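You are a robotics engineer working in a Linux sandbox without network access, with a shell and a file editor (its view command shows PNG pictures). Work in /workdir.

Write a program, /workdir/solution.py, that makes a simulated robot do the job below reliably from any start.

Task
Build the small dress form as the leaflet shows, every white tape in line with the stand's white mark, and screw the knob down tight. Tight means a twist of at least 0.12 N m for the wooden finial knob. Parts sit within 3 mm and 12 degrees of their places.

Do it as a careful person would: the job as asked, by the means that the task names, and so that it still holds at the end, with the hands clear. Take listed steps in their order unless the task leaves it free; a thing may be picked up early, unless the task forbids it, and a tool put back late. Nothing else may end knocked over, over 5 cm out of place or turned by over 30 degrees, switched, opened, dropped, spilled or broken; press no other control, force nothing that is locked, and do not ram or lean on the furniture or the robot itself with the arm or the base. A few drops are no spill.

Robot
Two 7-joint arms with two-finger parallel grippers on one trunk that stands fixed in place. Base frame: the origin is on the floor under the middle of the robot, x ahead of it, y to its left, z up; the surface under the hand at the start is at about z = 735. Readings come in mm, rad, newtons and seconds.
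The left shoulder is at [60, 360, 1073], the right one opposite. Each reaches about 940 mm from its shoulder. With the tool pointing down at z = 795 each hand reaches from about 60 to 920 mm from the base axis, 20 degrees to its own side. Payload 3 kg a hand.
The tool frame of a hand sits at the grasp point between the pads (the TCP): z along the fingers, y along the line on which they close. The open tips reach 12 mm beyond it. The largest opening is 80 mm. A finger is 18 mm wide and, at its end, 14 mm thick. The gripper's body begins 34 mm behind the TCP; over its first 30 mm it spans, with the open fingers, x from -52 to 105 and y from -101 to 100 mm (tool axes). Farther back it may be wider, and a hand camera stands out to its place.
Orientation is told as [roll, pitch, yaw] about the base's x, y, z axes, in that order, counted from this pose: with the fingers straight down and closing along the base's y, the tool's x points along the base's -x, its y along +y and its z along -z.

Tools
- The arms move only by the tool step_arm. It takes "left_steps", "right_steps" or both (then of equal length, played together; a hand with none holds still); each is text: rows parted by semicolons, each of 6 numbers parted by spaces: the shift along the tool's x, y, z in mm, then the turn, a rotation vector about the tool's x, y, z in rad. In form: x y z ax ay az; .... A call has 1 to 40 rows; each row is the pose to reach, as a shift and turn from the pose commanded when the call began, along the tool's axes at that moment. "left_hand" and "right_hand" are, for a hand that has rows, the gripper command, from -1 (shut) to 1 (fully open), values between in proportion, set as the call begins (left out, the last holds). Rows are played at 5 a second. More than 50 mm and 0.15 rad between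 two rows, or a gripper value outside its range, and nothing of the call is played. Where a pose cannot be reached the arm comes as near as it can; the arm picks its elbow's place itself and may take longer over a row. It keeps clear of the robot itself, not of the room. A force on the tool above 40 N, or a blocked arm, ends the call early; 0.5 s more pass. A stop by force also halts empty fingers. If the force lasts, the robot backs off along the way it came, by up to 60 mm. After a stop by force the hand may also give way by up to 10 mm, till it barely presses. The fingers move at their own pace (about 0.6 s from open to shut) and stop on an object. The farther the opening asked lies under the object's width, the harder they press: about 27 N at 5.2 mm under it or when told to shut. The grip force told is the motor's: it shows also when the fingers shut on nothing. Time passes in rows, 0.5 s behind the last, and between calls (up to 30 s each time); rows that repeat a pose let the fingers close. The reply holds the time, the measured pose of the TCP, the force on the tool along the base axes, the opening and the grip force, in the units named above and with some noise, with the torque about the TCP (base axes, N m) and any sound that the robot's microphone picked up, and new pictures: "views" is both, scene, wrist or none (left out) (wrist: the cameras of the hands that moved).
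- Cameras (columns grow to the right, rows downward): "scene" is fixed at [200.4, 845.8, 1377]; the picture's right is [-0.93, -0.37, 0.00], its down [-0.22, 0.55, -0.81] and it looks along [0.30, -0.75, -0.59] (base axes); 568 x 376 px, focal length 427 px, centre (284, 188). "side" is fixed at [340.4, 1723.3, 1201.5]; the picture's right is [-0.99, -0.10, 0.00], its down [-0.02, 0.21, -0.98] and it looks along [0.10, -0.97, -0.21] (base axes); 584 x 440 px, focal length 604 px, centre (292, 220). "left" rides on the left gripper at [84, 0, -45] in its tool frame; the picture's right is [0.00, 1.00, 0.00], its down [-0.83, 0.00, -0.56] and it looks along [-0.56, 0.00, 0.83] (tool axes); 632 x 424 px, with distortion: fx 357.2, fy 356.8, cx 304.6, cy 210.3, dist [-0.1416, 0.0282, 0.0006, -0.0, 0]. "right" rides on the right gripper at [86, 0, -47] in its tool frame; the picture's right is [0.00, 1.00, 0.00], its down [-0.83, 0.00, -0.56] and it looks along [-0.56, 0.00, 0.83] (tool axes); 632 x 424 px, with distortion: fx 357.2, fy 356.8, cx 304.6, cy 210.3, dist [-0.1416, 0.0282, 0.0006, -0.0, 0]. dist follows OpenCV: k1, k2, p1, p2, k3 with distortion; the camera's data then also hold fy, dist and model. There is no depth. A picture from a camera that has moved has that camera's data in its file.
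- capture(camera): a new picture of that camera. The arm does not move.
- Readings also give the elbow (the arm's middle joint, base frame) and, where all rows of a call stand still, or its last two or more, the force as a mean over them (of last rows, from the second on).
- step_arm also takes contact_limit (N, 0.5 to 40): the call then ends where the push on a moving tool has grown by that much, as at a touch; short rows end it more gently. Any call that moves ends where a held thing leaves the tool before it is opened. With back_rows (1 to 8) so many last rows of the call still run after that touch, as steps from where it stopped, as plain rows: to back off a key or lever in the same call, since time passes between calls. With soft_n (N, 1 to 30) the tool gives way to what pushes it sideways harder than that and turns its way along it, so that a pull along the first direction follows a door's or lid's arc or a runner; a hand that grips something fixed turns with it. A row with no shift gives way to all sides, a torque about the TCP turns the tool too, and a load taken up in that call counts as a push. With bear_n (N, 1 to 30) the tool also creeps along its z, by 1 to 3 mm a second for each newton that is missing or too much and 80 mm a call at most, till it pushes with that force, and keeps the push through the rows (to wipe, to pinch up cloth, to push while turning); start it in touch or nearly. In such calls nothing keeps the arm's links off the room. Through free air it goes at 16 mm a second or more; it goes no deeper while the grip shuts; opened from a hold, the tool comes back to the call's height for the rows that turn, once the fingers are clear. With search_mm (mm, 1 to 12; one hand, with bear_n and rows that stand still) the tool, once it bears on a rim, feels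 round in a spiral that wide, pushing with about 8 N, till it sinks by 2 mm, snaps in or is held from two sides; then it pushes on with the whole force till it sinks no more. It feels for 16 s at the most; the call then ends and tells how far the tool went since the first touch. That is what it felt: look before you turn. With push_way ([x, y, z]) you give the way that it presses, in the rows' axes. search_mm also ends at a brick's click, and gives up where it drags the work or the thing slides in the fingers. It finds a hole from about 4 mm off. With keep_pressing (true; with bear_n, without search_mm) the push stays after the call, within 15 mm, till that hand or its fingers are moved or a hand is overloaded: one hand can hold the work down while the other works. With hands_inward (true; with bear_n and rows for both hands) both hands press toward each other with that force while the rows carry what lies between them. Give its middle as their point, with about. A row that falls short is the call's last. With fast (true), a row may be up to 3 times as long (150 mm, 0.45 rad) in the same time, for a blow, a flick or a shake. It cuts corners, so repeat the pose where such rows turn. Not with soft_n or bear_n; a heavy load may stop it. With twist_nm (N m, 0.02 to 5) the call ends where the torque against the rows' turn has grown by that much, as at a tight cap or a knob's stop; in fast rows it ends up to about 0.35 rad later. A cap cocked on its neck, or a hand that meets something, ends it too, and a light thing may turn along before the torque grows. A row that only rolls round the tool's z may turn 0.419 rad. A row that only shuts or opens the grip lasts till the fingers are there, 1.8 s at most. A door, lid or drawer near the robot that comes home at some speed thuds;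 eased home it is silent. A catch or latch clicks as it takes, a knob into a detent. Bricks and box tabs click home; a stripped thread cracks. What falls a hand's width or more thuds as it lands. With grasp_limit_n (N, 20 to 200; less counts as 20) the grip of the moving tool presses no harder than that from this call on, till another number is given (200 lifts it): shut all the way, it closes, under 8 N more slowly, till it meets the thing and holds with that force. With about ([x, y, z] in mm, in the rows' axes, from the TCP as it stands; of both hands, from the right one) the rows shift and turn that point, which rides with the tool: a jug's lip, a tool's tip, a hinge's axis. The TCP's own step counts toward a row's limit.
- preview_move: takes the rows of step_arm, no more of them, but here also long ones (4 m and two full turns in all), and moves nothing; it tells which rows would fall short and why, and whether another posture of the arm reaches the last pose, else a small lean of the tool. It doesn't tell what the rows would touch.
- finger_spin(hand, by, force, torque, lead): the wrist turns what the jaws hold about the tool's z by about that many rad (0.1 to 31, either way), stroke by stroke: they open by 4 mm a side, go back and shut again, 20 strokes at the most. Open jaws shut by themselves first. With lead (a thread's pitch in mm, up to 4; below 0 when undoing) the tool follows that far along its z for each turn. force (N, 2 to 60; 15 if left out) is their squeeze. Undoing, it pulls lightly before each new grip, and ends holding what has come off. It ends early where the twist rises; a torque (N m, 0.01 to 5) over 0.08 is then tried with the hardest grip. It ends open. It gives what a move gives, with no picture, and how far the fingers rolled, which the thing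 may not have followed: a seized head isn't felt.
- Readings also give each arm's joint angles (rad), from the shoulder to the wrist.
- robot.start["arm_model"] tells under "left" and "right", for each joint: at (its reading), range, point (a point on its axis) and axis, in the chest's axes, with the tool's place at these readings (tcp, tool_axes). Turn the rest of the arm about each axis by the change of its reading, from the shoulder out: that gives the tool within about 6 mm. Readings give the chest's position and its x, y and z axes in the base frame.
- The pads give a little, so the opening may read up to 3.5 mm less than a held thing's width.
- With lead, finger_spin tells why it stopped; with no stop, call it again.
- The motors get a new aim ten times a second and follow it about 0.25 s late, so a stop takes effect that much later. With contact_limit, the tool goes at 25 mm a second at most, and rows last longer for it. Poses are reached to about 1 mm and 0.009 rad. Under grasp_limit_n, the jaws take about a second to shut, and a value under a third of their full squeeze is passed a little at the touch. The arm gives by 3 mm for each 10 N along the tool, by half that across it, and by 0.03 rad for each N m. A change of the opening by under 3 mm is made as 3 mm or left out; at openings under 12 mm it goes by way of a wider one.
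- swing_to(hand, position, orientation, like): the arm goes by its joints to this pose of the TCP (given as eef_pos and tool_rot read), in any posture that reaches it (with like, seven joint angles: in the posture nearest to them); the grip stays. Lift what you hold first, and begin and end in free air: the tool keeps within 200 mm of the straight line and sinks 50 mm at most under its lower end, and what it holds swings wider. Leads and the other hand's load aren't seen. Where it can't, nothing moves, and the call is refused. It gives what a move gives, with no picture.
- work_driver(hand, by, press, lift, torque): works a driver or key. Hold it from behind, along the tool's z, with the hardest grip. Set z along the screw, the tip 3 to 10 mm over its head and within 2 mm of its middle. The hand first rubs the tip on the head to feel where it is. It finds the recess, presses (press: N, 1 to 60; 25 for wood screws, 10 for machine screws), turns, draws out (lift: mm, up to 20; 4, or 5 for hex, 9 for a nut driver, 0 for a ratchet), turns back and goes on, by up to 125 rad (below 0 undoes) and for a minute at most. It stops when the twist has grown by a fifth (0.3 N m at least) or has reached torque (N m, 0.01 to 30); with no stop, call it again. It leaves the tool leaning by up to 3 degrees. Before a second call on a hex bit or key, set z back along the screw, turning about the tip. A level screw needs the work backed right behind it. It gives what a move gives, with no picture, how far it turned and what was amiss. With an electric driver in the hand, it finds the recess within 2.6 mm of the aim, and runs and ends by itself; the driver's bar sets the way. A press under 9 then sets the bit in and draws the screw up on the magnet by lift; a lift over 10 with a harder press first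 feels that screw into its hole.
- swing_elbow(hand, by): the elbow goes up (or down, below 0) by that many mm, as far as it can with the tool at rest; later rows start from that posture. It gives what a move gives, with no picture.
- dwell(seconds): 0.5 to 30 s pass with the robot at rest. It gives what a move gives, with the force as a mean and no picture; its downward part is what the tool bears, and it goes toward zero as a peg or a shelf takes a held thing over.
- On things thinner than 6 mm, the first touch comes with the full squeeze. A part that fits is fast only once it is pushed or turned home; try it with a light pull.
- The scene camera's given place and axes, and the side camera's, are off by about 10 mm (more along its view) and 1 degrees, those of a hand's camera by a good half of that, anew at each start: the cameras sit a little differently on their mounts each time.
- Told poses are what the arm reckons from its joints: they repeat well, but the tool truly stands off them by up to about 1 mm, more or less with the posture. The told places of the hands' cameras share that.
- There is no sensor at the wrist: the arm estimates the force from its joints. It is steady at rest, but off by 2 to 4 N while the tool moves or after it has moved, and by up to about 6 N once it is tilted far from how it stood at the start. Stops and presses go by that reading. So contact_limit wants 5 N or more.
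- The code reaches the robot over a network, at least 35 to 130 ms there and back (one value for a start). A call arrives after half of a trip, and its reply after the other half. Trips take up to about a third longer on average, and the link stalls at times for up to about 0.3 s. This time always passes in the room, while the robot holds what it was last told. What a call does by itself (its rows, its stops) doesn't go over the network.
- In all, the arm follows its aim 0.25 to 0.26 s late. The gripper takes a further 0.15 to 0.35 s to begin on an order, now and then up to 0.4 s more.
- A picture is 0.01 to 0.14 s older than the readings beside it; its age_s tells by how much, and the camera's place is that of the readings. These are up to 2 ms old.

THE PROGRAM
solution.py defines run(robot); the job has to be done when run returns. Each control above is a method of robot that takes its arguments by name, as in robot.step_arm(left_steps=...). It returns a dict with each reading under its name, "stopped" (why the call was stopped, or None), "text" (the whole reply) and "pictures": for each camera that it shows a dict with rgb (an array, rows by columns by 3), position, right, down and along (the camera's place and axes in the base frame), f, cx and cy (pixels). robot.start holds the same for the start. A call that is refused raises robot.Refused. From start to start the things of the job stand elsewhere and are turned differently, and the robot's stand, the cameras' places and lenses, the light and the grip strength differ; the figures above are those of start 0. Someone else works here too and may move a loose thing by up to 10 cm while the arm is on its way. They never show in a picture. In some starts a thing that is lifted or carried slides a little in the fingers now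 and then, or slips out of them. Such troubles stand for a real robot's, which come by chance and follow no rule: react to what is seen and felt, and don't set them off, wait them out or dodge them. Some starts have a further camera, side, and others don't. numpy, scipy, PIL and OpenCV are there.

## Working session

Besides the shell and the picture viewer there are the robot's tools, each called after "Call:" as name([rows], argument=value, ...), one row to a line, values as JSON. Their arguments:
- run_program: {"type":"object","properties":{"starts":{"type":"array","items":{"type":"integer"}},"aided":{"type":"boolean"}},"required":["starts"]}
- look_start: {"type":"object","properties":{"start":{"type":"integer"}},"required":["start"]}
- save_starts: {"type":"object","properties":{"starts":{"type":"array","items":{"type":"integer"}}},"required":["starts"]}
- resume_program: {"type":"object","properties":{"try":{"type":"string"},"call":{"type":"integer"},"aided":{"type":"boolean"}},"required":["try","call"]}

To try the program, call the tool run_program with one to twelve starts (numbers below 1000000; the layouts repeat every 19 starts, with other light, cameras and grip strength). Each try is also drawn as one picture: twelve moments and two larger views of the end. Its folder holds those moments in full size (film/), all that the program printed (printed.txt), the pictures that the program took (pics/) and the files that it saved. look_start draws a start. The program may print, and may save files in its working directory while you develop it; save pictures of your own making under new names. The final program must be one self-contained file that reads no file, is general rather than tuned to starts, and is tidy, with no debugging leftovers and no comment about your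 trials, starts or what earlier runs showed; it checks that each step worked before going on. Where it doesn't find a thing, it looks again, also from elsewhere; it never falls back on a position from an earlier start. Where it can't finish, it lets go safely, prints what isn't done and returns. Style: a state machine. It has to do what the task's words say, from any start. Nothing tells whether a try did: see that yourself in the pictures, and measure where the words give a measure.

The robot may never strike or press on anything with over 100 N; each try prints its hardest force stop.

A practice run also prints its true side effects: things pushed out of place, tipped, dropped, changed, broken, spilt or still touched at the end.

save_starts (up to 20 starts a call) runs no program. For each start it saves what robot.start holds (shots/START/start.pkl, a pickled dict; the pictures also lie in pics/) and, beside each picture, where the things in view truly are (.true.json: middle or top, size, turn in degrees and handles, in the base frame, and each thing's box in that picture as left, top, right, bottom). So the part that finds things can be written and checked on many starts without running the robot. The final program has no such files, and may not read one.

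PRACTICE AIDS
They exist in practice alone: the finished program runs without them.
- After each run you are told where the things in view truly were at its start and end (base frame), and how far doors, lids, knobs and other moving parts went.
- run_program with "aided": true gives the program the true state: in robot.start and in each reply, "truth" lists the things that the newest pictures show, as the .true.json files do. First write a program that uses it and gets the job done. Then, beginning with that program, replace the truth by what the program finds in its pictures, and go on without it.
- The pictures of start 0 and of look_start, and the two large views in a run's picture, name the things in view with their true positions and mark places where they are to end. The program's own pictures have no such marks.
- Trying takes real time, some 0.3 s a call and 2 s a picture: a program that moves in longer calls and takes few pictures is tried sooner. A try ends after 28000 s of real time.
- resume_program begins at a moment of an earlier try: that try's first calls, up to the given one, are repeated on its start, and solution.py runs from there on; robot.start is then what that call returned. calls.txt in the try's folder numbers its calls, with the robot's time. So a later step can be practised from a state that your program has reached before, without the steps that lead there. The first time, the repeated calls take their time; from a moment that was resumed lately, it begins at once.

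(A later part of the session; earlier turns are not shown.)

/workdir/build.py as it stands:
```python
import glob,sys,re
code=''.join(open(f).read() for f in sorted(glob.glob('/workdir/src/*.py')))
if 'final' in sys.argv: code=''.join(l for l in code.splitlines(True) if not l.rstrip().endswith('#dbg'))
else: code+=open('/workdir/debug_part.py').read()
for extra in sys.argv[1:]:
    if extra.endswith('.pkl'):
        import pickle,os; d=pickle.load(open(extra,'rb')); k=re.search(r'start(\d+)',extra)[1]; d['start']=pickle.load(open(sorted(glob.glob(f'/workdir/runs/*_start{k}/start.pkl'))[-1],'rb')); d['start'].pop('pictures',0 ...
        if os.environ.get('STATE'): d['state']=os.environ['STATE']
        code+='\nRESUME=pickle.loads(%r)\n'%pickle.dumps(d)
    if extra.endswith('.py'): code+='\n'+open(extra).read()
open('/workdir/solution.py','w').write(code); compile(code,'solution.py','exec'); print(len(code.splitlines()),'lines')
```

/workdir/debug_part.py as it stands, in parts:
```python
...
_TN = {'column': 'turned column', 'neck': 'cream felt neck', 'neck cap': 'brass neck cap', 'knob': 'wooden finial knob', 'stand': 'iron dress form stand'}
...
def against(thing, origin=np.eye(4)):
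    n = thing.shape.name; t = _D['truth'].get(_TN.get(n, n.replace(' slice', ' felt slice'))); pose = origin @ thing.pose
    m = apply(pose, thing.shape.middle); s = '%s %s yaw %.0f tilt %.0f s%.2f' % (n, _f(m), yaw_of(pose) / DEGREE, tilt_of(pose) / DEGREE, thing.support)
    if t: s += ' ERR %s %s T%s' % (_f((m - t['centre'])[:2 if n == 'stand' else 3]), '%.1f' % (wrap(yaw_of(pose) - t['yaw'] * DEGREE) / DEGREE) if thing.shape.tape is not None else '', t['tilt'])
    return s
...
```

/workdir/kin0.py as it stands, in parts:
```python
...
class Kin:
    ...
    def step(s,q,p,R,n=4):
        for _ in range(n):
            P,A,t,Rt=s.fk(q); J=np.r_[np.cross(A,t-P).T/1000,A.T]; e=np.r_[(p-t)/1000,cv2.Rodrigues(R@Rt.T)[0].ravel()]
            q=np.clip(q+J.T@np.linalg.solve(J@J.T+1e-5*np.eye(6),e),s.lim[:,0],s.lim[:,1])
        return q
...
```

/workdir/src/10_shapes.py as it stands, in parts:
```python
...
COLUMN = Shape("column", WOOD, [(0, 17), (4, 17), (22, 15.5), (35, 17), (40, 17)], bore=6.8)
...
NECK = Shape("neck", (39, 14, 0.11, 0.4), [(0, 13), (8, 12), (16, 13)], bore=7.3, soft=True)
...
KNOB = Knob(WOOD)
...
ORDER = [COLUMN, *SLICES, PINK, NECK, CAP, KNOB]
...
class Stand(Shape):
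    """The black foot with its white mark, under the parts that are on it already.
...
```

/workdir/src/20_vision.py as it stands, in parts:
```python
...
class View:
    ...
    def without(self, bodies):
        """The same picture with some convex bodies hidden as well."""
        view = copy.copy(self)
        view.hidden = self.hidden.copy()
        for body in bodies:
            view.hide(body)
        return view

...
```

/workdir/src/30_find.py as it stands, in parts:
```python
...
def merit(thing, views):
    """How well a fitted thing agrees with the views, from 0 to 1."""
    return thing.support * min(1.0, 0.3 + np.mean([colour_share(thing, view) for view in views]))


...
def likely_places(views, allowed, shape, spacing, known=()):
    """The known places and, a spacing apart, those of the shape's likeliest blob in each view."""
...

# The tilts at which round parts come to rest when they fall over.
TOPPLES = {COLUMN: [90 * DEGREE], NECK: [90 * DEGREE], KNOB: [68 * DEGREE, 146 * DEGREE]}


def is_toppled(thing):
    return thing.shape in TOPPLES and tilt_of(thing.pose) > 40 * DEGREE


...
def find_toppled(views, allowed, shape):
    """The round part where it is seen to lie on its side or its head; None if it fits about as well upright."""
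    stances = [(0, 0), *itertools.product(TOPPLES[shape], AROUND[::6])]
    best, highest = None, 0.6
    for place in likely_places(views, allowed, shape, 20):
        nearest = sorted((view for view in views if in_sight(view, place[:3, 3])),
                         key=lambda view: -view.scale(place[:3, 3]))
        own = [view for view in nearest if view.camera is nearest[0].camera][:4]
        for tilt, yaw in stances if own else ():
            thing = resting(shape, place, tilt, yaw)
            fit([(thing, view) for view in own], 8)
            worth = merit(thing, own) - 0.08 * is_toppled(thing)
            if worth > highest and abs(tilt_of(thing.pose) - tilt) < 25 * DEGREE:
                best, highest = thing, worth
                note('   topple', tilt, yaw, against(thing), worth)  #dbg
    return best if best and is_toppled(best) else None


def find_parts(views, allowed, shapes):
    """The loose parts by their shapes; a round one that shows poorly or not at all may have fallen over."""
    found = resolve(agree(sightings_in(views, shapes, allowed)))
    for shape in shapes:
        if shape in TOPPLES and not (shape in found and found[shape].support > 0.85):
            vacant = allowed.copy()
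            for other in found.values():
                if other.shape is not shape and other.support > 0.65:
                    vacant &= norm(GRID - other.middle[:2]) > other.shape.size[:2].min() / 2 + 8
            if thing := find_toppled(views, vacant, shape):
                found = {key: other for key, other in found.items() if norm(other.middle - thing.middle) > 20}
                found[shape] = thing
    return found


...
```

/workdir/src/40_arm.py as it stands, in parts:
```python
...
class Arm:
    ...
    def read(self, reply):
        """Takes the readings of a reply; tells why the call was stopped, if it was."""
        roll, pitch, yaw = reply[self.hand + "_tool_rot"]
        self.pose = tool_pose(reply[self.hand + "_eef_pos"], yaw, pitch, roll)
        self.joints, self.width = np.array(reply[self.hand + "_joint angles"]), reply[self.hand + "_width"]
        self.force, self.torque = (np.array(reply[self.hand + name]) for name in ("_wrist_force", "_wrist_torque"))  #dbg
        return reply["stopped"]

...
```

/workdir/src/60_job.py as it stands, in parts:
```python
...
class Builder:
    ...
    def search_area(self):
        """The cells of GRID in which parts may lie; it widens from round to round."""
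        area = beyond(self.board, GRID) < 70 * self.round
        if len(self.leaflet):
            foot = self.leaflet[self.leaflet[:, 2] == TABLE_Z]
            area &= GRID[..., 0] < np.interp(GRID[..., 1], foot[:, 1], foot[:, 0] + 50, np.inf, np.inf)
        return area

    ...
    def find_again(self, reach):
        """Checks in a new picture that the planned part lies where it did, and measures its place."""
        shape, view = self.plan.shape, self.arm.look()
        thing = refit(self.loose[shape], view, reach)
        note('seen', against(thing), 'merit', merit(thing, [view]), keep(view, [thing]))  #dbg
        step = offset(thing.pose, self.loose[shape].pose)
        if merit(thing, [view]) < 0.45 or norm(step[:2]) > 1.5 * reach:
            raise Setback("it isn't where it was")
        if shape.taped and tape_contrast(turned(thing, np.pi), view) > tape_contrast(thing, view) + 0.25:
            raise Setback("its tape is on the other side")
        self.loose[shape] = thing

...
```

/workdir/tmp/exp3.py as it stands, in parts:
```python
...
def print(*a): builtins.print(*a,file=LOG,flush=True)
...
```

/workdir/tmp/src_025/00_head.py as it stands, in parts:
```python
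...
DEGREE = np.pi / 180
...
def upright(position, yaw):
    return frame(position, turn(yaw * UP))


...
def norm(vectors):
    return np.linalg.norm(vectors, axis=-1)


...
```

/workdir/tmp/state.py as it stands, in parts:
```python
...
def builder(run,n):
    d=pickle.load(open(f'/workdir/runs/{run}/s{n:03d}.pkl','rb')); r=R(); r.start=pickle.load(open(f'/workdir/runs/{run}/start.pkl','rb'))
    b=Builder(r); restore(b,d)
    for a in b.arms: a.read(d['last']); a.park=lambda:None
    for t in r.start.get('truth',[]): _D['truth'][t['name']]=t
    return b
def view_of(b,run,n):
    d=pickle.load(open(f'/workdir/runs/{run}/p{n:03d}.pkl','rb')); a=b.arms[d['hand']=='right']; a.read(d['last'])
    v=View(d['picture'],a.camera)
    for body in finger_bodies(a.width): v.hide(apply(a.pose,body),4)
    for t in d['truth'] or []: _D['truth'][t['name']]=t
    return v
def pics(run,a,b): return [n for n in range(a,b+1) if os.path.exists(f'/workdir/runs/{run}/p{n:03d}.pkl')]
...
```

View /workdir/tmp/o2.png

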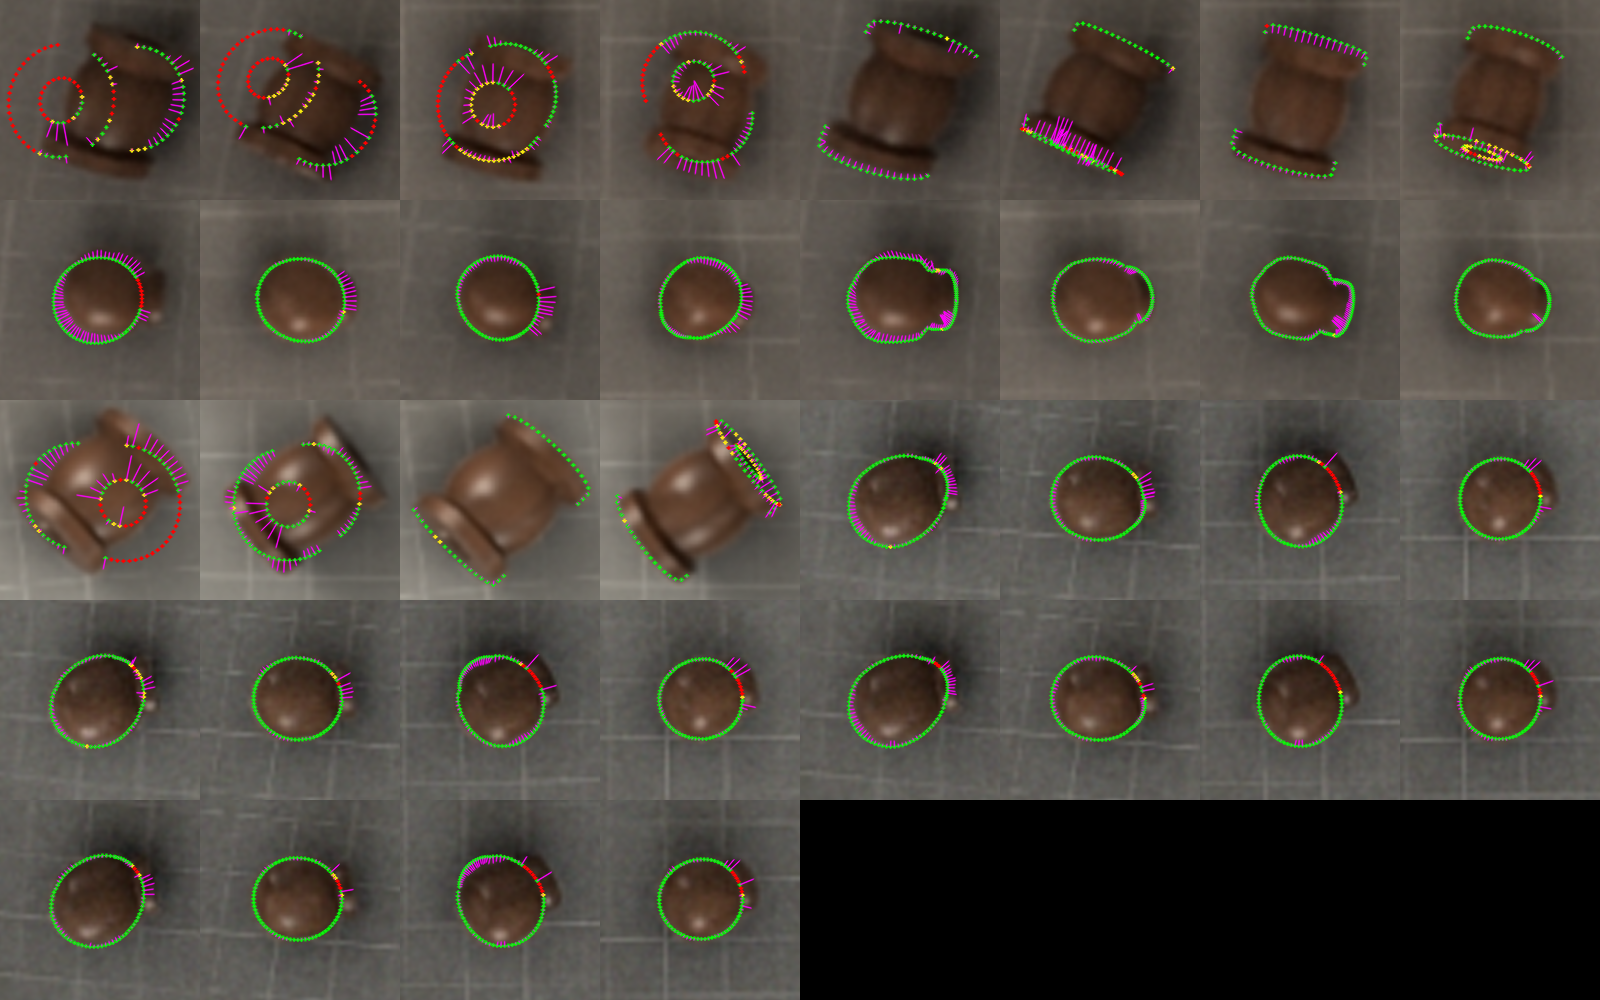

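```bash
cd /workdir && for p in knob column neck; do echo $p; cat runs/0{29,30,31,34,35,36}_*/log.txt | grep -E "^ *[0-9]+ +[0-9]+ +[0-9]+   $p \[" | grep -E " T(0|180)$" | sed -E 's/.* s([0-9.]+) .*/\1/' | sort -n | uniq -c | awk '{printf "%s:%s ",$2,$1}'; echo;  cat runs/0{29,30,31,34,35,36}_*/log.txt | grep -E "seen $p \[" | grep -E " T(0|180) " | sed -E 's/.* merit ([0-9.]+) .*/\1/' | sort -n | uniq -c | awk '{printf "%s:%s ",$2,$1}'; echo; done
```

```text
knob
0.90:1 0.92:1 0.93:1 0.94:2 0.95:1 0.96:5 0.97:8 0.98:9 0.99:16 1.00:24 
0.77:1 0.83:1 0.84:1 0.85:1 0.87:3 0.88:2 0.90:4 0.91:1 0.92:2 0.93:1 0.94:4 0.95:8 0.96:4 0.97:6 0.98:6 0.99:6 1.00:2 
column
0.83:1 0.90:1 0.91:3 0.93:9 0.94:10 0.95:12 0.96:3 0.97:6 0.98:11 0.99:2 1.00:1 
0.00:1 0.04:1 0.66:1 0.74:1 0.81:1 0.82:2 0.83:3 0.84:1 0.85:6 0.86:5 0.87:2 0.88:4 0.89:2 0.90:3 0.91:3 0.92:3 0.93:2 0.94:2 0.95:1 0.96:3 
neck
0.79:1 0.80:2 0.81:2 0.83:1 0.84:2 0.85:2 0.86:2 0.87:5 0.88:9 0.89:5 0.90:7 0.91:7 0.92:9 0.93:3 0.94:4 0.95:3 0.96:3 0.97:3 0.98:1 
0.00:1 0.01:1 0.02:1 0.05:1 0.85:1 0.86:2 0.87:4 0.89:3 0.90:1 0.91:4 0.92:6 0.93:4 0.94:2 0.95:2 0.96:2 0.99:1 
```

```bash
cd /workdir && python - <<'EOF'
import re
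p='src/30_find.py'; s=open(p).read()
s=s.replace('''# The tilts at which round parts come to rest when they fall over.
TOPPLES = {COLUMN: [90 * DEGREE], NECK: [90 * DEGREE], KNOB: [68 * DEGREE, 146 * DEGREE]}
''','''# The tilts at which round parts come to rest when they fall over, and the support that shows them to be upright.
TOPPLES = {COLUMN: [90 * DEGREE], NECK: [90 * DEGREE], KNOB: [68 * DEGREE, 146 * DEGREE]}
SURELY_UPRIGHT = {COLUMN: 0.75, NECK: 0.7, KNOB: 0.86}
''')
s=s.replace('''None if it fits about as well upright."""''','''None if it fits clearly better upright."""''')
s=s.replace("best, highest = None, 0.6\n    for place in likely_places(views, allowed, shape, 20)","best, highest = None, 0.55\n    for place in likely_places(views, allowed, shape, 20)")
s=s.replace("worth = merit(thing, own) - 0.08 * is_toppled(thing)","worth = merit(thing, own) + 0.04 * is_toppled(thing)")
s=s.replace("found[shape].support > 0.85)","found[shape].support > SURELY_UPRIGHT[shape])")
open(p,'w').write(s)
p='src/60_job.py'; s=open(p).read()
s=s.replace("if merit(thing, [view]) < 0.45 or norm(step[:2]) > 1.5 * reach:","if merit(thing, [view]) < (0.3 if is_toppled(thing) else 0.45) or norm(step[:2]) > 1.5 * reach:")
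open(p,'w').write(s)
EOF
cd tmp; cat > t_lying4.py <<'EOF'
import state,time
from state import *
state.note=lambda *a:None
for run in sys.argv[1:]:
    ns=[int(l.split()[0]) for l in open(f'/workdir/runs/{run}/log.txt') if 'TAKE_STOCK' in l][1:5]
    for n in ns:
        b=builder(run,n); b.round=1
        V=[view_of(b,run,k) for k in pics(run,0,n)[-8:]]
        V=[v.without(map(b.stand.place,Stand().bodies)) for v in V]
        r=find_parts(V,b.search_area(),ORDER); print(run,n,len(r))
        for sh in (COLUMN,KNOB,NECK):
            t=state._D['truth'][state._TN[sh.name]]
            if t['tilt'] or sh not in r or is_toppled(r[sh]): print('  ',against(r[sh]) if sh in r else (sh.name,'missing',t['centre'],t['tilt']))
EOF
export OMP_NUM_THREADS=1 OPENBLAS_NUM_THREADS=1; (timeout 560 python t_lying4.py 036_start112 036_start114 035_start107 > a.txt &  timeout 560 python t_lying4.py 035_start108 035_start109 035_start110 036_start111 > b.txt; wait); cat a.txt b.txt
```

```text
036_start112 116 12
   column [557.2 -48.4 752.8] yaw -17 tilt 89 s0.61 ERR [0.2 0.6 -5.2]  T90
   knob [558.3 -250.1 754.2] yaw 117 tilt 61 s0.81 ERR [-1.7 -0.1 -0.8]  T70
036_start112 173 12
   column [556.0 -49.2 757.2] yaw -15 tilt 89 s0.76 ERR [-1.0 -0.2 -0.8]  T90
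   knob [523.4 -209.3 754.7] yaw 71 tilt 58 s0.92 ERR [-1.6 -0.3 -0.3]  T68
036_start112 246 12
   column [453.4 -15.0 761.0] yaw 0 tilt 0 s0.94 ERR [-1.6 -0.0 -0.0]  T180
   knob [589.8 -166.1 755.2] yaw -72 tilt 66 s0.96 ERR [-1.2 -0.1 0.2]  T68
036_start114 94 12
   column [390.0 161.2 758.3] yaw -52 tilt 89 s0.80 ERR [1.0 -0.8 0.3]  T90
   knob [455.8 -127.8 756.2] yaw 102 tilt 69 s0.79 ERR [-1.2 -0.8 1.2]  T68
036_start114 135 12
   column [364.3 84.7 761.0] yaw -0 tilt 0 s0.94 ERR [0.3 -1.3 -0.0]  T180
   knob [455.7 -127.5 755.9] yaw 119 tilt 68 s0.81 ERR [-1.3 -0.5 0.9]  T68
036_start114 182 12
   column [358.9 163.5 757.7] yaw 84 tilt 90 s0.84 ERR [-0.1 -1.5 -0.3]  T90
   knob [456.1 -222.3 757.6] yaw 94 tilt 149 s0.83 ERR [-0.9 -0.3 1.6]  T146
036_start114 217 12
   column [358.9 163.4 757.2] yaw 84 tilt 90 s0.82 ERR [-0.1 -1.6 -0.8]  T90
   knob [600.6 162.6 753.3] yaw 165 tilt 91 s0.89 ERR [0.6 -1.4 -1.7]  T90
035_start107 167 12
   column [429.6 -175.4 761.0] yaw -0 tilt 0 s0.96 ERR [-0.4 -0.4 0.0]  T180
   knob [453.5 323.3 755.5] yaw -116 tilt 148 s0.98 ERR [1.5 -0.7 -0.5]  T146
035_start108 219 12
   column [440.4 32.5 761.0] yaw 0 tilt 0 s0.97 ERR [-0.6 1.5 -0.0]  T180
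   knob [572.6 144.0 756.2] yaw 19 tilt 150 s0.98 ERR [-1.4 1.0 0.2]  T146
035_start109 154 11
   column [431.9 -61.8 758.3] yaw -158 tilt 90 s0.82 ERR [-0.1 0.2 0.3]  T90
   knob [422.2 -124.3 757.3] yaw -65 tilt 52 s0.95 ERR [0.2 0.7 1.3]  T60
035_start110 224 11
   column [426.4 306.2 758.2] yaw 96 tilt 90 s0.94 ERR [0.4 1.2 0.2]  T90
   ('knob', 'missing', [194.0, 509.0, 14.0], 68)
036_start111 115 11
   ('knob', 'missing', [123.0, 15.0, 154.0], 71)
036_start111 134 11
   ('knob', 'missing', [123.0, 15.0, 154.0], 71)
036_start111 156 11
   ('knob', 'missing', [123.0, 15.0, 154.0], 71)
036_start111 175 11
   ('knob', 'missing', [123.0, 15.0, 154.0], 71)
```

```bash
cd /workdir && python build.py
```

```text
1909 lines
```

Call:
run_program(starts=[115,116,117,118,119,120,121,122], aided=true)

```text
start 115: the program ran to its end; ended at 827 s after 433 calls; force stops 0; side effects: none; picture: runs/037_start115/film.png
truly, at the start (base frame, mm): iron dress form stand middle [329.0, 39.0, 869.0], turned 179.0 degrees; turned column middle [369.0, 211.0, 761.0], turned -43.0 degrees; purple felt slice middle [454.0, 12.0, 751.0], turned 105.0 degrees; blue felt slice middle [455.0, 312.0, 751.0], turned 173.0 degrees; teal felt slice middle [471.0, -183.0, 751.0], turned 156.0 degrees; green felt slice middle [591.0, 48.0, 751.0], turned 84.0 degrees; yellow felt slice middle [395.0, -405.0, 750.0], turned 141.0 degrees; orange felt slice middle [566.0, 414.0, 751.0], turned 78.0 degrees; red felt slice middle [326.0, 461.0, 751.0], turned -136.0 degrees; pink felt slice middle [574.0, -53.0, 752.0], turned 40.0 degrees; cream felt neck middle [343.0, -326.0, 749.0], turned 173.0 degrees; brass neck cap middle [321.0, 357.0, 746.0], turned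 18.0 degrees; wooden finial knob middle [269.0, -295.0, 756.0], turned 30.0 degrees; dress form project board middle [425.0, 40.0, 738.0], turned -90.0 degrees; dress form leaflet middle [794.0, 174.0, 868.0], turned -103.0 degrees
truly, at the end (base frame, mm): iron dress form stand middle [329.0, 39.0, 869.0], turned 177.0 degrees; turned column middle [329.0, 39.0, 779.0], turned 51.0 degrees; purple felt slice middle [329.0, 37.0, 809.0], turned 177.0 degrees; blue felt slice middle [329.0, 37.0, 829.0], turned 177.0 degrees; teal felt slice middle [329.0, 37.0, 849.0], turned 177.0 degrees; green felt slice middle [329.0, 39.0, 869.0], turned 177.0 degrees; yellow felt slice middle [329.0, 42.0, 889.0], turned 178.0 degrees; orange felt slice middle [329.0, 44.0, 909.0], turned 177.0 degrees; red felt slice middle [329.0, 44.0, 929.0], turned 178.0 degrees; pink felt slice middle [329.0, 40.0, 950.0], turned 178.0 degrees; cream felt neck middle [329.0, 39.0, 969.0], turned -119.0 degrees; brass neck cap middle [329.0, 39.0, 982.0], turned 35.0 degrees; wooden finial knob middle [329.0, 39.0, 1003.0], turned 136.0 degrees
purple slice: it was set aside to be taken anew
green slice: it was set aside to be taken anew
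pink slice: it was set aside to be taken anew
column: on the stand
purple slice: on the stand
blue slice: on the stand
teal slice: on the stand
green slice: on the stand
yellow slice: on the stand
orange slice: on the stand
red slice: on the stand
pink slice: on the stand
neck: on the stand
neck cap: on the stand
knob: on the stand
knob: tight
The dress form is built.

start 116: the program ran to its end; ended at 936 s after 498 calls; force stops 0; side effects: none; picture: runs/037_start116/film.png
truly, at the start (base frame, mm): iron dress form stand middle [520.0, -60.0, 869.0], turned -90.0 degrees; turned column middle [403.0, -127.0, 761.0], turned 164.0 degrees; purple felt slice middle [479.0, -455.0, 751.0], turned 36.0 degrees; blue felt slice middle [537.0, 318.0, 751.0], turned -125.0 degrees; teal felt slice middle [382.0, -229.0, 751.0], turned 56.0 degrees; green felt slice middle [600.0, 122.0, 751.0], turned 40.0 degrees; yellow felt slice middle [376.0, -447.0, 751.0], turned 71.0 degrees; orange felt slice middle [336.0, 135.0, 751.0], turned 124.0 degrees; red felt slice middle [329.0, -21.0, 751.0], turned 9.0 degrees; pink felt slice middle [633.0, -182.0, 752.0], turned 161.0 degrees; cream felt neck middle [291.0, -369.0, 748.0], turned 133.0 degrees; brass neck cap middle [414.0, 23.0, 746.0], turned -88.0 degrees; wooden finial knob middle [519.0, -150.0, 756.0], turned 89.0 degrees; dress form leaflet middle [828.0, 154.0, 868.0], turned -88.0 degrees; dress form project board middle [475.0, -60.0, 738.0], turned -90.0 degrees
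truly, at the end (base frame, mm): iron dress form stand middle [519.0, -59.0, 869.0], turned -93.0 degrees; turned column middle [519.0, -59.0, 779.0], turned 178.0 degrees; purple felt slice middle [520.0, -59.0, 809.0], turned -94.0 degrees; blue felt slice middle [521.0, -59.0, 829.0], turned -94.0 degrees; teal felt slice middle [520.0, -59.0, 849.0], turned -93.0 degrees; green felt slice middle [519.0, -59.0, 869.0], turned -92.0 degrees; yellow felt slice middle [515.0, -59.0, 889.0], turned -91.0 degrees; orange felt slice middle [514.0, -59.0, 909.0], turned -92.0 degrees; red felt slice middle [514.0, -59.0, 929.0], turned -92.0 degrees; pink felt slice middle [517.0, -59.0, 950.0], turned -92.0 degrees; cream felt neck middle [519.0, -59.0, 969.0], turned 57.0 degrees; brass neck cap middle [519.0, -59.0, 982.0], turned -138.0 degrees; wooden finial knob middle [519.0, -59.0, 1003.0], turned 163.0 degrees
green slice: it was set aside to be taken anew
neck: it was set aside to be taken anew
knob: it was set aside to be taken anew
column: on the stand
purple slice: on the stand
blue slice: on the stand
teal slice: on the stand
green slice: on the stand
yellow slice: the right arm didn't get where it should: stopped (right hand): the held thing left the tool; the commanded pose is now the measured one
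neck: it isn't where it was
yellow slice: on the stand
orange slice: on the stand
red slice: on the stand
pink slice: on the stand
neck: on the stand
neck cap: on the stand
knob: on the stand
knob: tight
The dress form is built.

start 117: the program ran to its end; ended at 777 s after 414 calls; force stops 0; side effects: none; picture: runs/037_start117/film.png
truly, at the start (base frame, mm): iron dress form stand middle [472.0, 73.0, 869.0], turned -166.0 degrees; turned column middle [403.0, 434.0, 761.0], turned -24.0 degrees; purple felt slice middle [274.0, -266.0, 751.0], turned 6.0 degrees; blue felt slice middle [523.0, 433.0, 751.0], turned 57.0 degrees; teal felt slice middle [391.0, -212.0, 751.0], turned 4.0 degrees; green felt slice middle [563.0, 282.0, 751.0], turned 27.0 degrees; yellow felt slice middle [381.0, -133.0, 751.0], turned 2.0 degrees; orange felt slice middle [302.0, 168.0, 751.0], turned -57.0 degrees; red felt slice middle [304.0, 360.0, 751.0], turned 157.0 degrees; pink felt slice middle [554.0, -121.0, 752.0], turned 22.0 degrees; cream felt neck middle [447.0, -433.0, 749.0], turned -68.0 degrees; brass neck cap middle [292.0, 54.0, 746.0], turned -155.0 degrees; wooden finial knob middle [348.0, 59.0, 756.0], turned -143.0 degrees; dress form leaflet middle [748.0, 162.0, 868.0], turned -93.0 degrees; dress form project board middle [423.0, 1.0, 738.0], turned -90.0 degrees
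truly, at the end (base frame, mm): iron dress form stand middle [471.0, 73.0, 869.0], turned -167.0 degrees; turned column middle [471.0, 73.0, 779.0], turned -111.0 degrees; purple felt slice middle [472.0, 72.0, 809.0], turned -167.0 degrees; blue felt slice middle [472.0, 72.0, 829.0], turned -166.0 degrees; teal felt slice middle [471.0, 72.0, 849.0], turned -169.0 degrees; green felt slice middle [471.0, 74.0, 869.0], turned -166.0 degrees; yellow felt slice middle [470.0, 77.0, 889.0], turned -167.0 degrees; orange felt slice middle [470.0, 78.0, 909.0], turned -167.0 degrees; red felt slice middle [470.0, 78.0, 929.0], turned -167.0 degrees; pink felt slice middle [471.0, 75.0, 950.0], turned -167.0 degrees; cream felt neck middle [471.0, 74.0, 969.0], turned -109.0 degrees; brass neck cap middle [471.0, 73.0, 982.0], turned 74.0 degrees; wooden finial knob middle [471.0, 73.0, 1003.0], turned -175.0 degrees
column: on the stand
purple slice: on the stand
blue slice: on the stand
teal slice: on the stand
green slice: on the stand
yellow slice: it isn't where it was
yellow slice: on the stand
orange slice: on the stand
red slice: on the stand
pink slice: on the stand
neck: on the stand
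neck cap: on the stand
knob: on the stand
knob: tight
The dress form is built.

start 118: the program ran to its end; ended at 777 s after 418 calls; force stops 0; side effects: none; picture: runs/037_start118/film.png
truly, at the start (base frame, mm): iron dress form stand middle [474.0, -13.0, 869.0], turned 81.0 degrees; turned column middle [318.0, 65.0, 761.0], turned 138.0 degrees; purple felt slice middle [499.0, -156.0, 751.0], turned -95.0 degrees; blue felt slice middle [534.0, 395.0, 751.0], turned 75.0 degrees; teal felt slice middle [350.0, -153.0, 751.0], turned -6.0 degrees; green felt slice middle [602.0, 142.0, 751.0], turned 96.0 degrees; yellow felt slice middle [428.0, -467.0, 749.0], turned -59.0 degrees; orange felt slice middle [441.0, 197.0, 751.0], turned -15.0 degrees; red felt slice middle [307.0, 209.0, 751.0], turned -75.0 degrees; pink felt slice middle [627.0, -283.0, 752.0], turned 23.0 degrees; cream felt neck middle [291.0, -80.0, 748.0], turned 24.0 degrees; brass neck cap middle [449.0, 114.0, 746.0], turned 167.0 degrees; wooden finial knob middle [427.0, -142.0, 756.0], turned 136.0 degrees; dress form leaflet middle [830.0, 95.0, 868.0], turned -83.0 degrees; dress form project board middle [475.0, -10.0, 738.0], turned -90.0 degrees
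truly, at the end (base frame, mm): iron dress form stand middle [474.0, -13.0, 869.0], turned 78.0 degrees; turned column middle [474.0, -13.0, 779.0], turned -145.0 degrees; purple felt slice middle [472.0, -12.0, 809.0], turned 80.0 degrees; blue felt slice middle [472.0, -13.0, 829.0], turned 80.0 degrees; teal felt slice middle [473.0, -13.0, 849.0], turned 80.0 degrees; green felt slice middle [474.0, -13.0, 869.0], turned 79.0 degrees; yellow felt slice middle [477.0, -13.0, 889.0], turned 80.0 degrees; orange felt slice middle [479.0, -14.0, 909.0], turned 79.0 degrees; red felt slice middle [479.0, -14.0, 929.0], turned 80.0 degrees; pink felt slice middle [475.0, -13.0, 950.0], turned 80.0 degrees; cream felt neck middle [474.0, -13.0, 969.0], turned 102.0 degrees; brass neck cap middle [474.0, -13.0, 982.0], turned 146.0 degrees; wooden finial knob middle [474.0, -13.0, 1003.0], turned -126.0 degrees
column: it isn't where it was
column: on the stand
purple slice: on the stand
blue slice: on the stand
teal slice: on the stand
green slice: on the stand
yellow slice: on the stand
orange slice: on the stand
red slice: on the stand
pink slice: on the stand
neck: on the stand
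neck cap: on the stand
knob: on the stand
knob: tight
The dress form is built.

start 119: the program ran to its end; ended at 957 s after 483 calls; force stops 0; side effects: none; picture: runs/037_start119/film.png
truly, at the start (base frame, mm): iron dress form stand middle [471.0, 108.0, 869.0], turned 75.0 degrees; turned column middle [298.0, 151.0, 761.0], turned 15.0 degrees; purple felt slice middle [405.0, -205.0, 751.0], turned 114.0 degrees; blue felt slice middle [548.0, 428.0, 751.0], turned 142.0 degrees; teal felt slice middle [273.0, -259.0, 751.0], turned 68.0 degrees; green felt slice middle [547.0, 318.0, 751.0], turned 123.0 degrees; yellow felt slice middle [448.0, -93.0, 751.0], turned 67.0 degrees; orange felt slice middle [390.0, 284.0, 751.0], turned 6.0 degrees; red felt slice middle [268.0, 267.0, 751.0], turned -75.0 degrees; pink felt slice middle [639.0, -372.0, 746.0], turned 110.0 degrees; cream felt neck middle [274.0, 88.0, 749.0], turned 83.0 degrees; brass neck cap middle [276.0, 387.0, 746.0], turned -76.0 degrees; wooden finial knob middle [261.0, -66.0, 756.0], turned -70.0 degrees; dress form leaflet middle [756.0, 168.0, 868.0], turned -89.0 degrees; dress form project board middle [425.0, 22.0, 738.0], turned -90.0 degrees
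truly, at the end (base frame, mm): iron dress form stand middle [470.0, 107.0, 869.0], turned 75.0 degrees; turned column middle [470.0, 107.0, 779.0], turned 51.0 degrees; purple felt slice middle [468.0, 107.0, 809.0], turned 75.0 degrees; blue felt slice middle [469.0, 108.0, 829.0], turned 76.0 degrees; teal felt slice middle [469.0, 107.0, 849.0], turned 75.0 degrees; green felt slice middle [470.0, 108.0, 869.0], turned 75.0 degrees; yellow felt slice middle [473.0, 106.0, 889.0], turned 75.0 degrees; orange felt slice middle [474.0, 106.0, 909.0], turned 75.0 degrees; red felt slice middle [474.0, 106.0, 929.0], turned 75.0 degrees; pink felt slice middle [471.0, 107.0, 950.0], turned 75.0 degrees; cream felt neck middle [469.0, 107.0, 969.0], turned 128.0 degrees; brass neck cap middle [470.0, 107.0, 982.0], turned 94.0 degrees; wooden finial knob middle [470.0, 107.0, 1003.0], turned -144.0 degrees
green slice: it was set aside to be taken anew
red slice: it was set aside to be taken anew
column: stopped in row 5 (right hand): the held thing left the tool; the commanded pose is now the measured one
column: on the stand
purple slice: on the stand
blue slice: on the stand
teal slice: on the stand
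green slice: on the stand
yellow slice: on the stand
orange slice: on the stand
red slice: on the stand
pink slice: on the stand
neck: on the stand
neck cap: stopped in row 3 (right hand): the held thing left the tool; the commanded pose is now the measured one
neck cap: on the stand
knob: on the stand
knob: tight
The dress form is built.

start 120: the program ran to its end; ended at 770 s after 416 calls; force stops 0; side effects: none; picture: runs/037_start120/film.png
truly, at the start (base frame, mm): iron dress form stand middle [573.0, -58.0, 869.0], turned -90.0 degrees; turned column middle [471.0, -125.0, 761.0], turned 36.0 degrees; purple felt slice middle [476.0, -413.0, 751.0], turned 171.0 degrees; blue felt slice middle [524.0, 364.0, 751.0], turned 15.0 degrees; teal felt slice middle [413.0, -45.0, 751.0], turned 172.0 degrees; green felt slice middle [633.0, 99.0, 751.0], turned 137.0 degrees; yellow felt slice middle [448.0, -506.0, 750.0], turned -131.0 degrees; orange felt slice middle [460.0, 108.0, 751.0], turned 36.0 degrees; red felt slice middle [402.0, 290.0, 751.0], turned -39.0 degrees; pink felt slice middle [622.0, -423.0, 752.0], turned -58.0 degrees; cream felt neck middle [362.0, -160.0, 749.0], turned 156.0 degrees; brass neck cap middle [574.0, -160.0, 746.0], turned 55.0 degrees; wooden finial knob middle [377.0, -372.0, 756.0], turned 8.0 degrees; dress form leaflet middle [868.0, 93.0, 868.0], turned -83.0 degrees; dress form project board middle [528.0, -58.0, 738.0], turned -90.0 degrees
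truly, at the end (base frame, mm): iron dress form stand middle [572.0, -55.0, 869.0], turned -92.0 degrees; turned column middle [573.0, -55.0, 779.0], turned 84.0 degrees; purple felt slice middle [574.0, -55.0, 809.0], turned -92.0 degrees; blue felt slice middle [574.0, -55.0, 829.0], turned -92.0 degrees; teal felt slice middle [573.0, -55.0, 849.0], turned -92.0 degrees; green felt slice middle [572.0, -55.0, 869.0], turned -91.0 degrees; yellow felt slice middle [569.0, -55.0, 889.0], turned -92.0 degrees; orange felt slice middle [567.0, -55.0, 909.0], turned -92.0 degrees; red felt slice middle [568.0, -55.0, 929.0], turned -92.0 degrees; pink felt slice middle [571.0, -55.0, 950.0], turned -92.0 degrees; cream felt neck middle [572.0, -55.0, 969.0], turned -166.0 degrees; brass neck cap middle [572.0, -55.0, 982.0], turned -78.0 degrees; wooden finial knob middle [572.0, -55.0, 1003.0], turned -61.0 degrees
neck cap: it was set aside to be taken anew
knob: it was set aside to be taken anew
column: on the stand
purple slice: on the stand
blue slice: on the stand
teal slice: on the stand
green slice: on the stand
yellow slice: on the stand
orange slice: on the stand
red slice: on the stand
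pink slice: on the stand
neck: on the stand
neck cap: on the stand
knob: on the stand
knob: tight
The dress form is built.

start 121: the program ran to its end; ended at 716 s after 386 calls; force stops 0; side effects: none; picture: runs/037_start121/film.png
truly, at the start (base frame, mm): iron dress form stand middle [613.0, -28.0, 869.0], turned -179.0 degrees; turned column middle [423.0, -112.0, 761.0], turned 146.0 degrees; purple felt slice middle [621.0, -318.0, 751.0], turned 101.0 degrees; blue felt slice middle [594.0, 223.0, 751.0], turned -43.0 degrees; teal felt slice middle [463.0, -329.0, 751.0], turned -120.0 degrees; green felt slice middle [643.0, 80.0, 751.0], turned 76.0 degrees; yellow felt slice middle [491.0, -199.0, 751.0], turned 12.0 degrees; orange felt slice middle [461.0, 268.0, 751.0], turned 46.0 degrees; red felt slice middle [424.0, 16.0, 751.0], turned 46.0 degrees; pink felt slice middle [707.0, -220.0, 752.0], turned -164.0 degrees; cream felt neck middle [557.0, -469.0, 749.0], turned 111.0 degrees; brass neck cap middle [404.0, 138.0, 746.0], turned 106.0 degrees; wooden finial knob middle [501.0, -75.0, 756.0], turned 39.0 degrees; dress form project board middle [582.0, -101.0, 738.0], turned -90.0 degrees
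truly, at the end (base frame, mm): iron dress form stand middle [613.0, -28.0, 869.0], turned 178.0 degrees; turned column middle [613.0, -29.0, 779.0], turned -165.0 degrees; purple felt slice middle [613.0, -30.0, 809.0], turned 179.0 degrees; blue felt slice middle [613.0, -30.0, 829.0], turned 178.0 degrees; teal felt slice middle [613.0, -30.0, 849.0], turned 179.0 degrees; green felt slice middle [613.0, -28.0, 869.0], turned 179.0 degrees; yellow felt slice middle [613.0, -25.0, 889.0], turned 179.0 degrees; orange felt slice middle [613.0, -23.0, 909.0], turned 179.0 degrees; red felt slice middle [613.0, -23.0, 929.0], turned 179.0 degrees; pink felt slice middle [613.0, -27.0, 950.0], turned 179.0 degrees; cream felt neck middle [613.0, -28.0, 969.0], turned -121.0 degrees; brass neck cap middle [613.0, -28.0, 982.0], turned 172.0 degrees; wooden finial knob middle [613.0, -28.0, 1003.0], turned 94.0 degrees
column: on the stand
purple slice: on the stand
blue slice: on the stand
teal slice: on the stand
green slice: on the stand
yellow slice: on the stand
orange slice: on the stand
red slice: on the stand
pink slice: on the stand
neck: on the stand
neck cap: on the stand
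knob: on the stand
knob: tight
The dress form is built.

start 122: the program ran to its end; ended at 730 s after 399 calls; force stops 0; side effects: none; picture: runs/037_start122/film.png
truly, at the start (base frame, mm): iron dress form stand middle [464.0, -77.0, 869.0], turned -25.0 degrees; turned column middle [328.0, -163.0, 761.0], turned 102.0 degrees; purple felt slice middle [371.0, -358.0, 751.0], turned -152.0 degrees; blue felt slice middle [505.0, 296.0, 751.0], turned 15.0 degrees; teal felt slice middle [263.0, -210.0, 751.0], turned 96.0 degrees; green felt slice middle [492.0, 54.0, 751.0], turned 156.0 degrees; yellow felt slice middle [452.0, -499.0, 751.0], turned -3.0 degrees; orange felt slice middle [279.0, 74.0, 751.0], turned -46.0 degrees; red felt slice middle [295.0, 240.0, 751.0], turned -33.0 degrees; pink felt slice middle [563.0, -419.0, 752.0], turned 72.0 degrees; cream felt neck middle [579.0, -555.0, 749.0], turned 148.0 degrees; brass neck cap middle [445.0, -239.0, 746.0], turned 27.0 degrees; wooden finial knob middle [425.0, -182.0, 756.0], turned 32.0 degrees; dress form project board middle [436.0, -125.0, 738.0], turned -90.0 degrees; dress form leaflet middle [785.0, -12.0, 868.0], turned -88.0 degrees
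truly, at the end (base frame, mm): iron dress form stand middle [464.0, -76.0, 869.0], turned -27.0 degrees; turned column middle [464.0, -76.0, 779.0], turned 26.0 degrees; purple felt slice middle [464.0, -75.0, 809.0], turned -26.0 degrees; blue felt slice middle [465.0, -75.0, 829.0], turned -27.0 degrees; teal felt slice middle [464.0, -76.0, 849.0], turned -26.0 degrees; green felt slice middle [464.0, -77.0, 869.0], turned -26.0 degrees; yellow felt slice middle [462.0, -80.0, 889.0], turned -25.0 degrees; orange felt slice middle [462.0, -81.0, 909.0], turned -27.0 degrees; red felt slice middle [462.0, -81.0, 929.0], turned -25.0 degrees; pink felt slice middle [464.0, -78.0, 950.0], turned -25.0 degrees; cream felt neck middle [464.0, -77.0, 969.0], turned 60.0 degrees; brass neck cap middle [464.0, -76.0, 982.0], turned -14.0 degrees; wooden finial knob middle [464.0, -76.0, 1003.0], turned 52.0 degrees
green slice: it was set aside to be taken anew
column: on the stand
purple slice: on the stand
blue slice: on the stand
teal slice: on the stand
green slice: on the stand
yellow slice: on the stand
orange slice: on the stand
red slice: on the stand
pink slice: on the stand
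neck: on the stand
neck cap: on the stand
knob: on the stand
knob: tight
The dress form is built.
```

View /workdir/runs/037_start119/film.png

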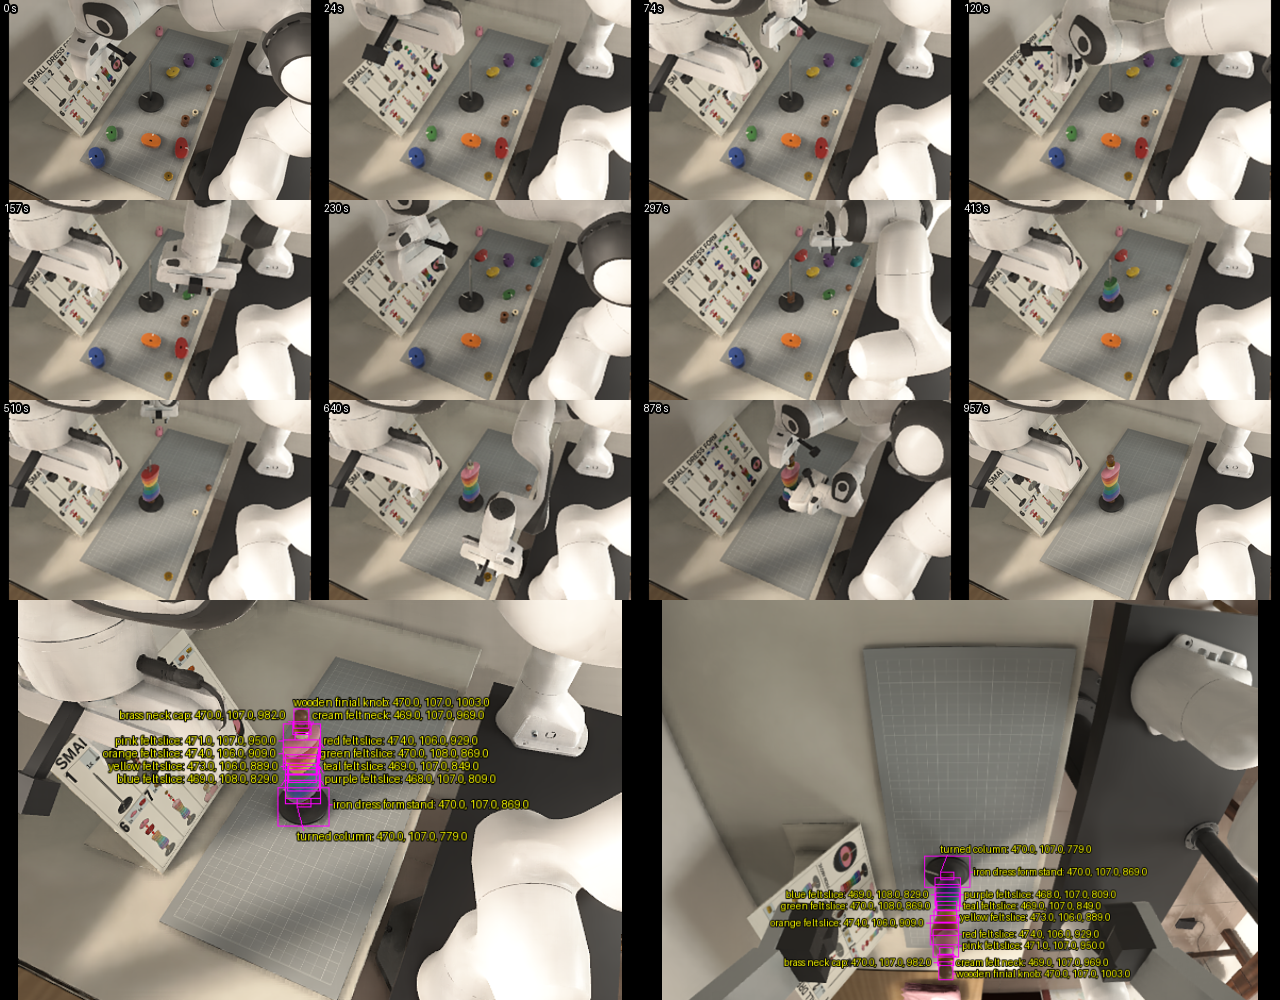

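```bash
cd /workdir; cat tmp/margins.py; python tmp/margins.py '037*' | cut -c1-200 | head -70; grep -h "stroke" runs/037_start11[56]/log.txt | cut -c1-100 | tail -32
```

```text
import sys,re,glob,numpy as np
for d in sorted(sum((glob.glob('/workdir/runs/'+a) for a in sys.argv[1:]),[])):
    L=open(d+'/log.txt').read().splitlines(); lo={}
    def low(k,v,tag=''):
        if k not in lo or v<lo[k][0]: lo[k]=(v,tag)
    extra=[]
    for l in L:
        w=l.split()
        if len(w)<5: continue
        k=w[3]; s=re.search(r' s(\d\.\d\d)',l); m=re.search(r'merit (\d\.\d\d)',l)
        if k=='seen': low('seen',float(m[1]),w[4])
        if k=='between': low('betw',float(w[4]),w[-1][5:8])
        if k=='held': low('held',float(s[1]),w[4])
        if k=='still': low('still',float(s[1]),w[4])
        if k=='stand' and 'mark' in l: low('stand',float(s[1]),w[0])
        if k=='seat' and float(m[1])>0.15: low('seat',float(m[1]),w[4])
        if k=='knob' and m: low('knob',float(m[1]),w[0])
        if k=='thread' and w[4]=='True': extra.append('touch@'+w[0])
        if k=='!' and 'as much as was asked' not in l and 'torque' not in l: extra.append(w[0]+':'+' '.join(w[4:])[:110])
        if k=='hold': extra.append(' '.join(w[3:]))
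        if k=='waist': extra.append(' '.join(w[3:8]))
    print(d.split('/')[-1],' '.join('%s %.2f(%s)'%(k,*v) for k,v in lo.items())); print('    ',' | '.join(extra))
037_start115 seen 0.69(neck) betw 0.76(nec) held 0.81(neck) stand 0.68(109) still 0.74(neck) seat 0.58(teal) knob 0.87(374)
     113:step_arm None ['heard: thud'] | 131:step_arm None ['heard: thud'] | 149:step_arm None ['heard: thud'] | 169:step_arm None ['heard: thud'] | 187:step_arm None ['heard: thud'] | hold right [-0.
037_start116 seen 0.23(neck) betw 0.65(nec) held 0.68(column) stand 0.71(181) still 0.35(column) seat 0.64(neck) knob 0.78(443)
     113:step_arm None ['heard: thud'] | 131:step_arm None ['heard: thud'] | 149:step_arm None ['heard: thud'] | 185:step_arm None ['heard: thud'] | 197:swing_to stopped (right hand): the held thing l
037_start117 seen 0.03(yellow) betw 0.74(nec) held 0.70(neck) stand 0.72(134) still 0.70(yellow) seat 0.62(neck) knob 0.81(306)
     66:step_arm None ['heard: thud'] | 84:step_arm None ['heard: thud'] | 102:step_arm None ['heard: thud'] | 120:step_arm None ['heard: thud'] | 138:step_arm None ['heard: thud'] | hold right [-0.3 
037_start118 seen 0.01(column) betw 0.74(col) held 0.70(neck) stand 0.70(418) still 0.77(neck) seat 0.61(neck) knob 0.77(355)
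     92:step_arm None ['heard: thud'] | 110:step_arm None ['heard: thud'] | 128:step_arm None ['heard: thud'] | 146:step_arm None ['heard: thud'] | 164:step_arm None ['heard: thud'] | 182:step_arm Non
037_start119 seen 0.74(red) betw 0.65(nec) held 0.70(green) stand 0.71(268) still 0.75(column) seat 0.55(neck) knob 0.82(375)
     90:step_arm stopped in row 5 (right hand): the held thing left the tool; the commanded pose is now the measured o | 128:step_arm None ['heard: thud'] | 146:step_arm None ['heard: thud'] | 164:ste
037_start120 seen 0.72(neck) betw 0.69(nec) held 0.76(column) stand 0.73(292) still 0.75(column) seat 0.63(teal) knob 0.76(361)
     98:step_arm None ['heard: thud'] | 116:step_arm None ['heard: thud'] | 134:step_arm None ['heard: thud'] | 152:step_arm None ['heard: thud'] | hold left [1.0 0.0 -0.0] [0.0 1.0 -0.0] | waist 50.7
037_start121 seen 0.68(neck) betw 0.74(nec) held 0.67(yellow) stand 0.72(61) still 0.71(yellow) seat 0.61(teal) knob 0.84(282)
     65:step_arm None ['heard: thud'] | 83:step_arm None ['heard: thud'] | 101:step_arm None ['heard: thud'] | 119:step_arm None ['heard: thud'] | 137:step_arm None ['heard: thud'] | hold right [-0.0 
037_start122 seen 0.67(neck) betw 0.80(pur) held 0.79(yellow) stand 0.61(399) still 0.72(neck) seat 0.62(neck) knob 0.83(295)
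     79:step_arm None ['heard: thud'] | 97:step_arm None ['heard: thud'] | 115:step_arm None ['heard: thud'] | 133:step_arm None ['heard: thud'] | 151:step_arm None ['heard: thud'] | 169:step_arm None
393  741 1333 stroke False 0.00 25.60 [-0.2 0.1 1.4]
397  750 1371 stroke False 0.19 25.80 [-0.9 0.7 0.4]
401  759 1410 stroke False 0.17 25.90 [-0.9 -1.8 -1.8]
405  768 1440 stroke False 0.40 25.60 [-1.9 0.2 0.6]
409  776 1467 stroke False 0.39 25.60 [-0.5 -0.4 0.5]
413  785 1495 stroke False 0.42 25.60 [-0.4 0.8 2.3]
417  793 1525 stroke True 0.08 25.80 [0.4 -0.3 0.7]
421  800 1554 stroke True 0.09 25.80 [-0.2 -0.3 1.3]
389  706  876 stroke False -0.04 26.40 [1.8 -2.0 2.2]
393  715  909 stroke False 0.12 26.00 [3.2 -1.4 0.2]
397  724  940 stroke False 0.13 26.00 [3.1 -0.3 0.3]
401  732  971 stroke False -0.06 26.40 [3.8 -1.5 2.6]
405  740 1004 stroke False 0.00 26.00 [3.5 -2.2 1.6]
409  749 1040 stroke False -0.11 26.00 [2.3 -0.9 1.0]
413  758 1079 stroke False 0.00 26.40 [2.9 -2.1 0.7]
417  766 1119 stroke False 0.01 26.00 [3.1 1.0 -1.8]
421  775 1153 stroke False 0.01 26.00 [3.9 -1.2 0.4]
425  783 1185 stroke False 0.07 26.40 [1.7 -2.3 0.4]
429  792 1214 stroke False 0.02 25.70 [2.9 -1.3 1.5]
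433  800 1248 stroke False 0.08 26.00 [2.9 -2.4 1.3]
437  809 1278 stroke False 0.14 26.00 [2.9 -2.3 -0.4]
446  829 1352 stroke False -0.01 26.00 [3.4 0.5 3.0]
450  838 1388 stroke False 0.05 26.00 [1.8 0.5 2.3]
454  846 1423 stroke False 0.01 26.40 [2.7 0.4 0.2]
458  855 1451 stroke False 0.14 26.00 [1.0 -2.8 0.5]
462  864 1479 stroke False 0.21 26.00 [0.8 -1.4 0.8]
466  872 1506 stroke False 0.13 26.00 [2.8 -1.4 1.5]
470  881 1535 stroke False 0.15 26.00 [0.0 -3.6 1.4]
474  889 1562 stroke False 0.33 26.40 [0.7 -3.4 0.6]
478  898 1589 stroke False 0.06 26.00 [0.0 -0.4 3.0]
482  905 1610 stroke True 0.01 26.00 [1.3 0.2 0.0]
486  912 1631 stroke True -0.06 26.00 [-0.5 -0.7 1.4]
```

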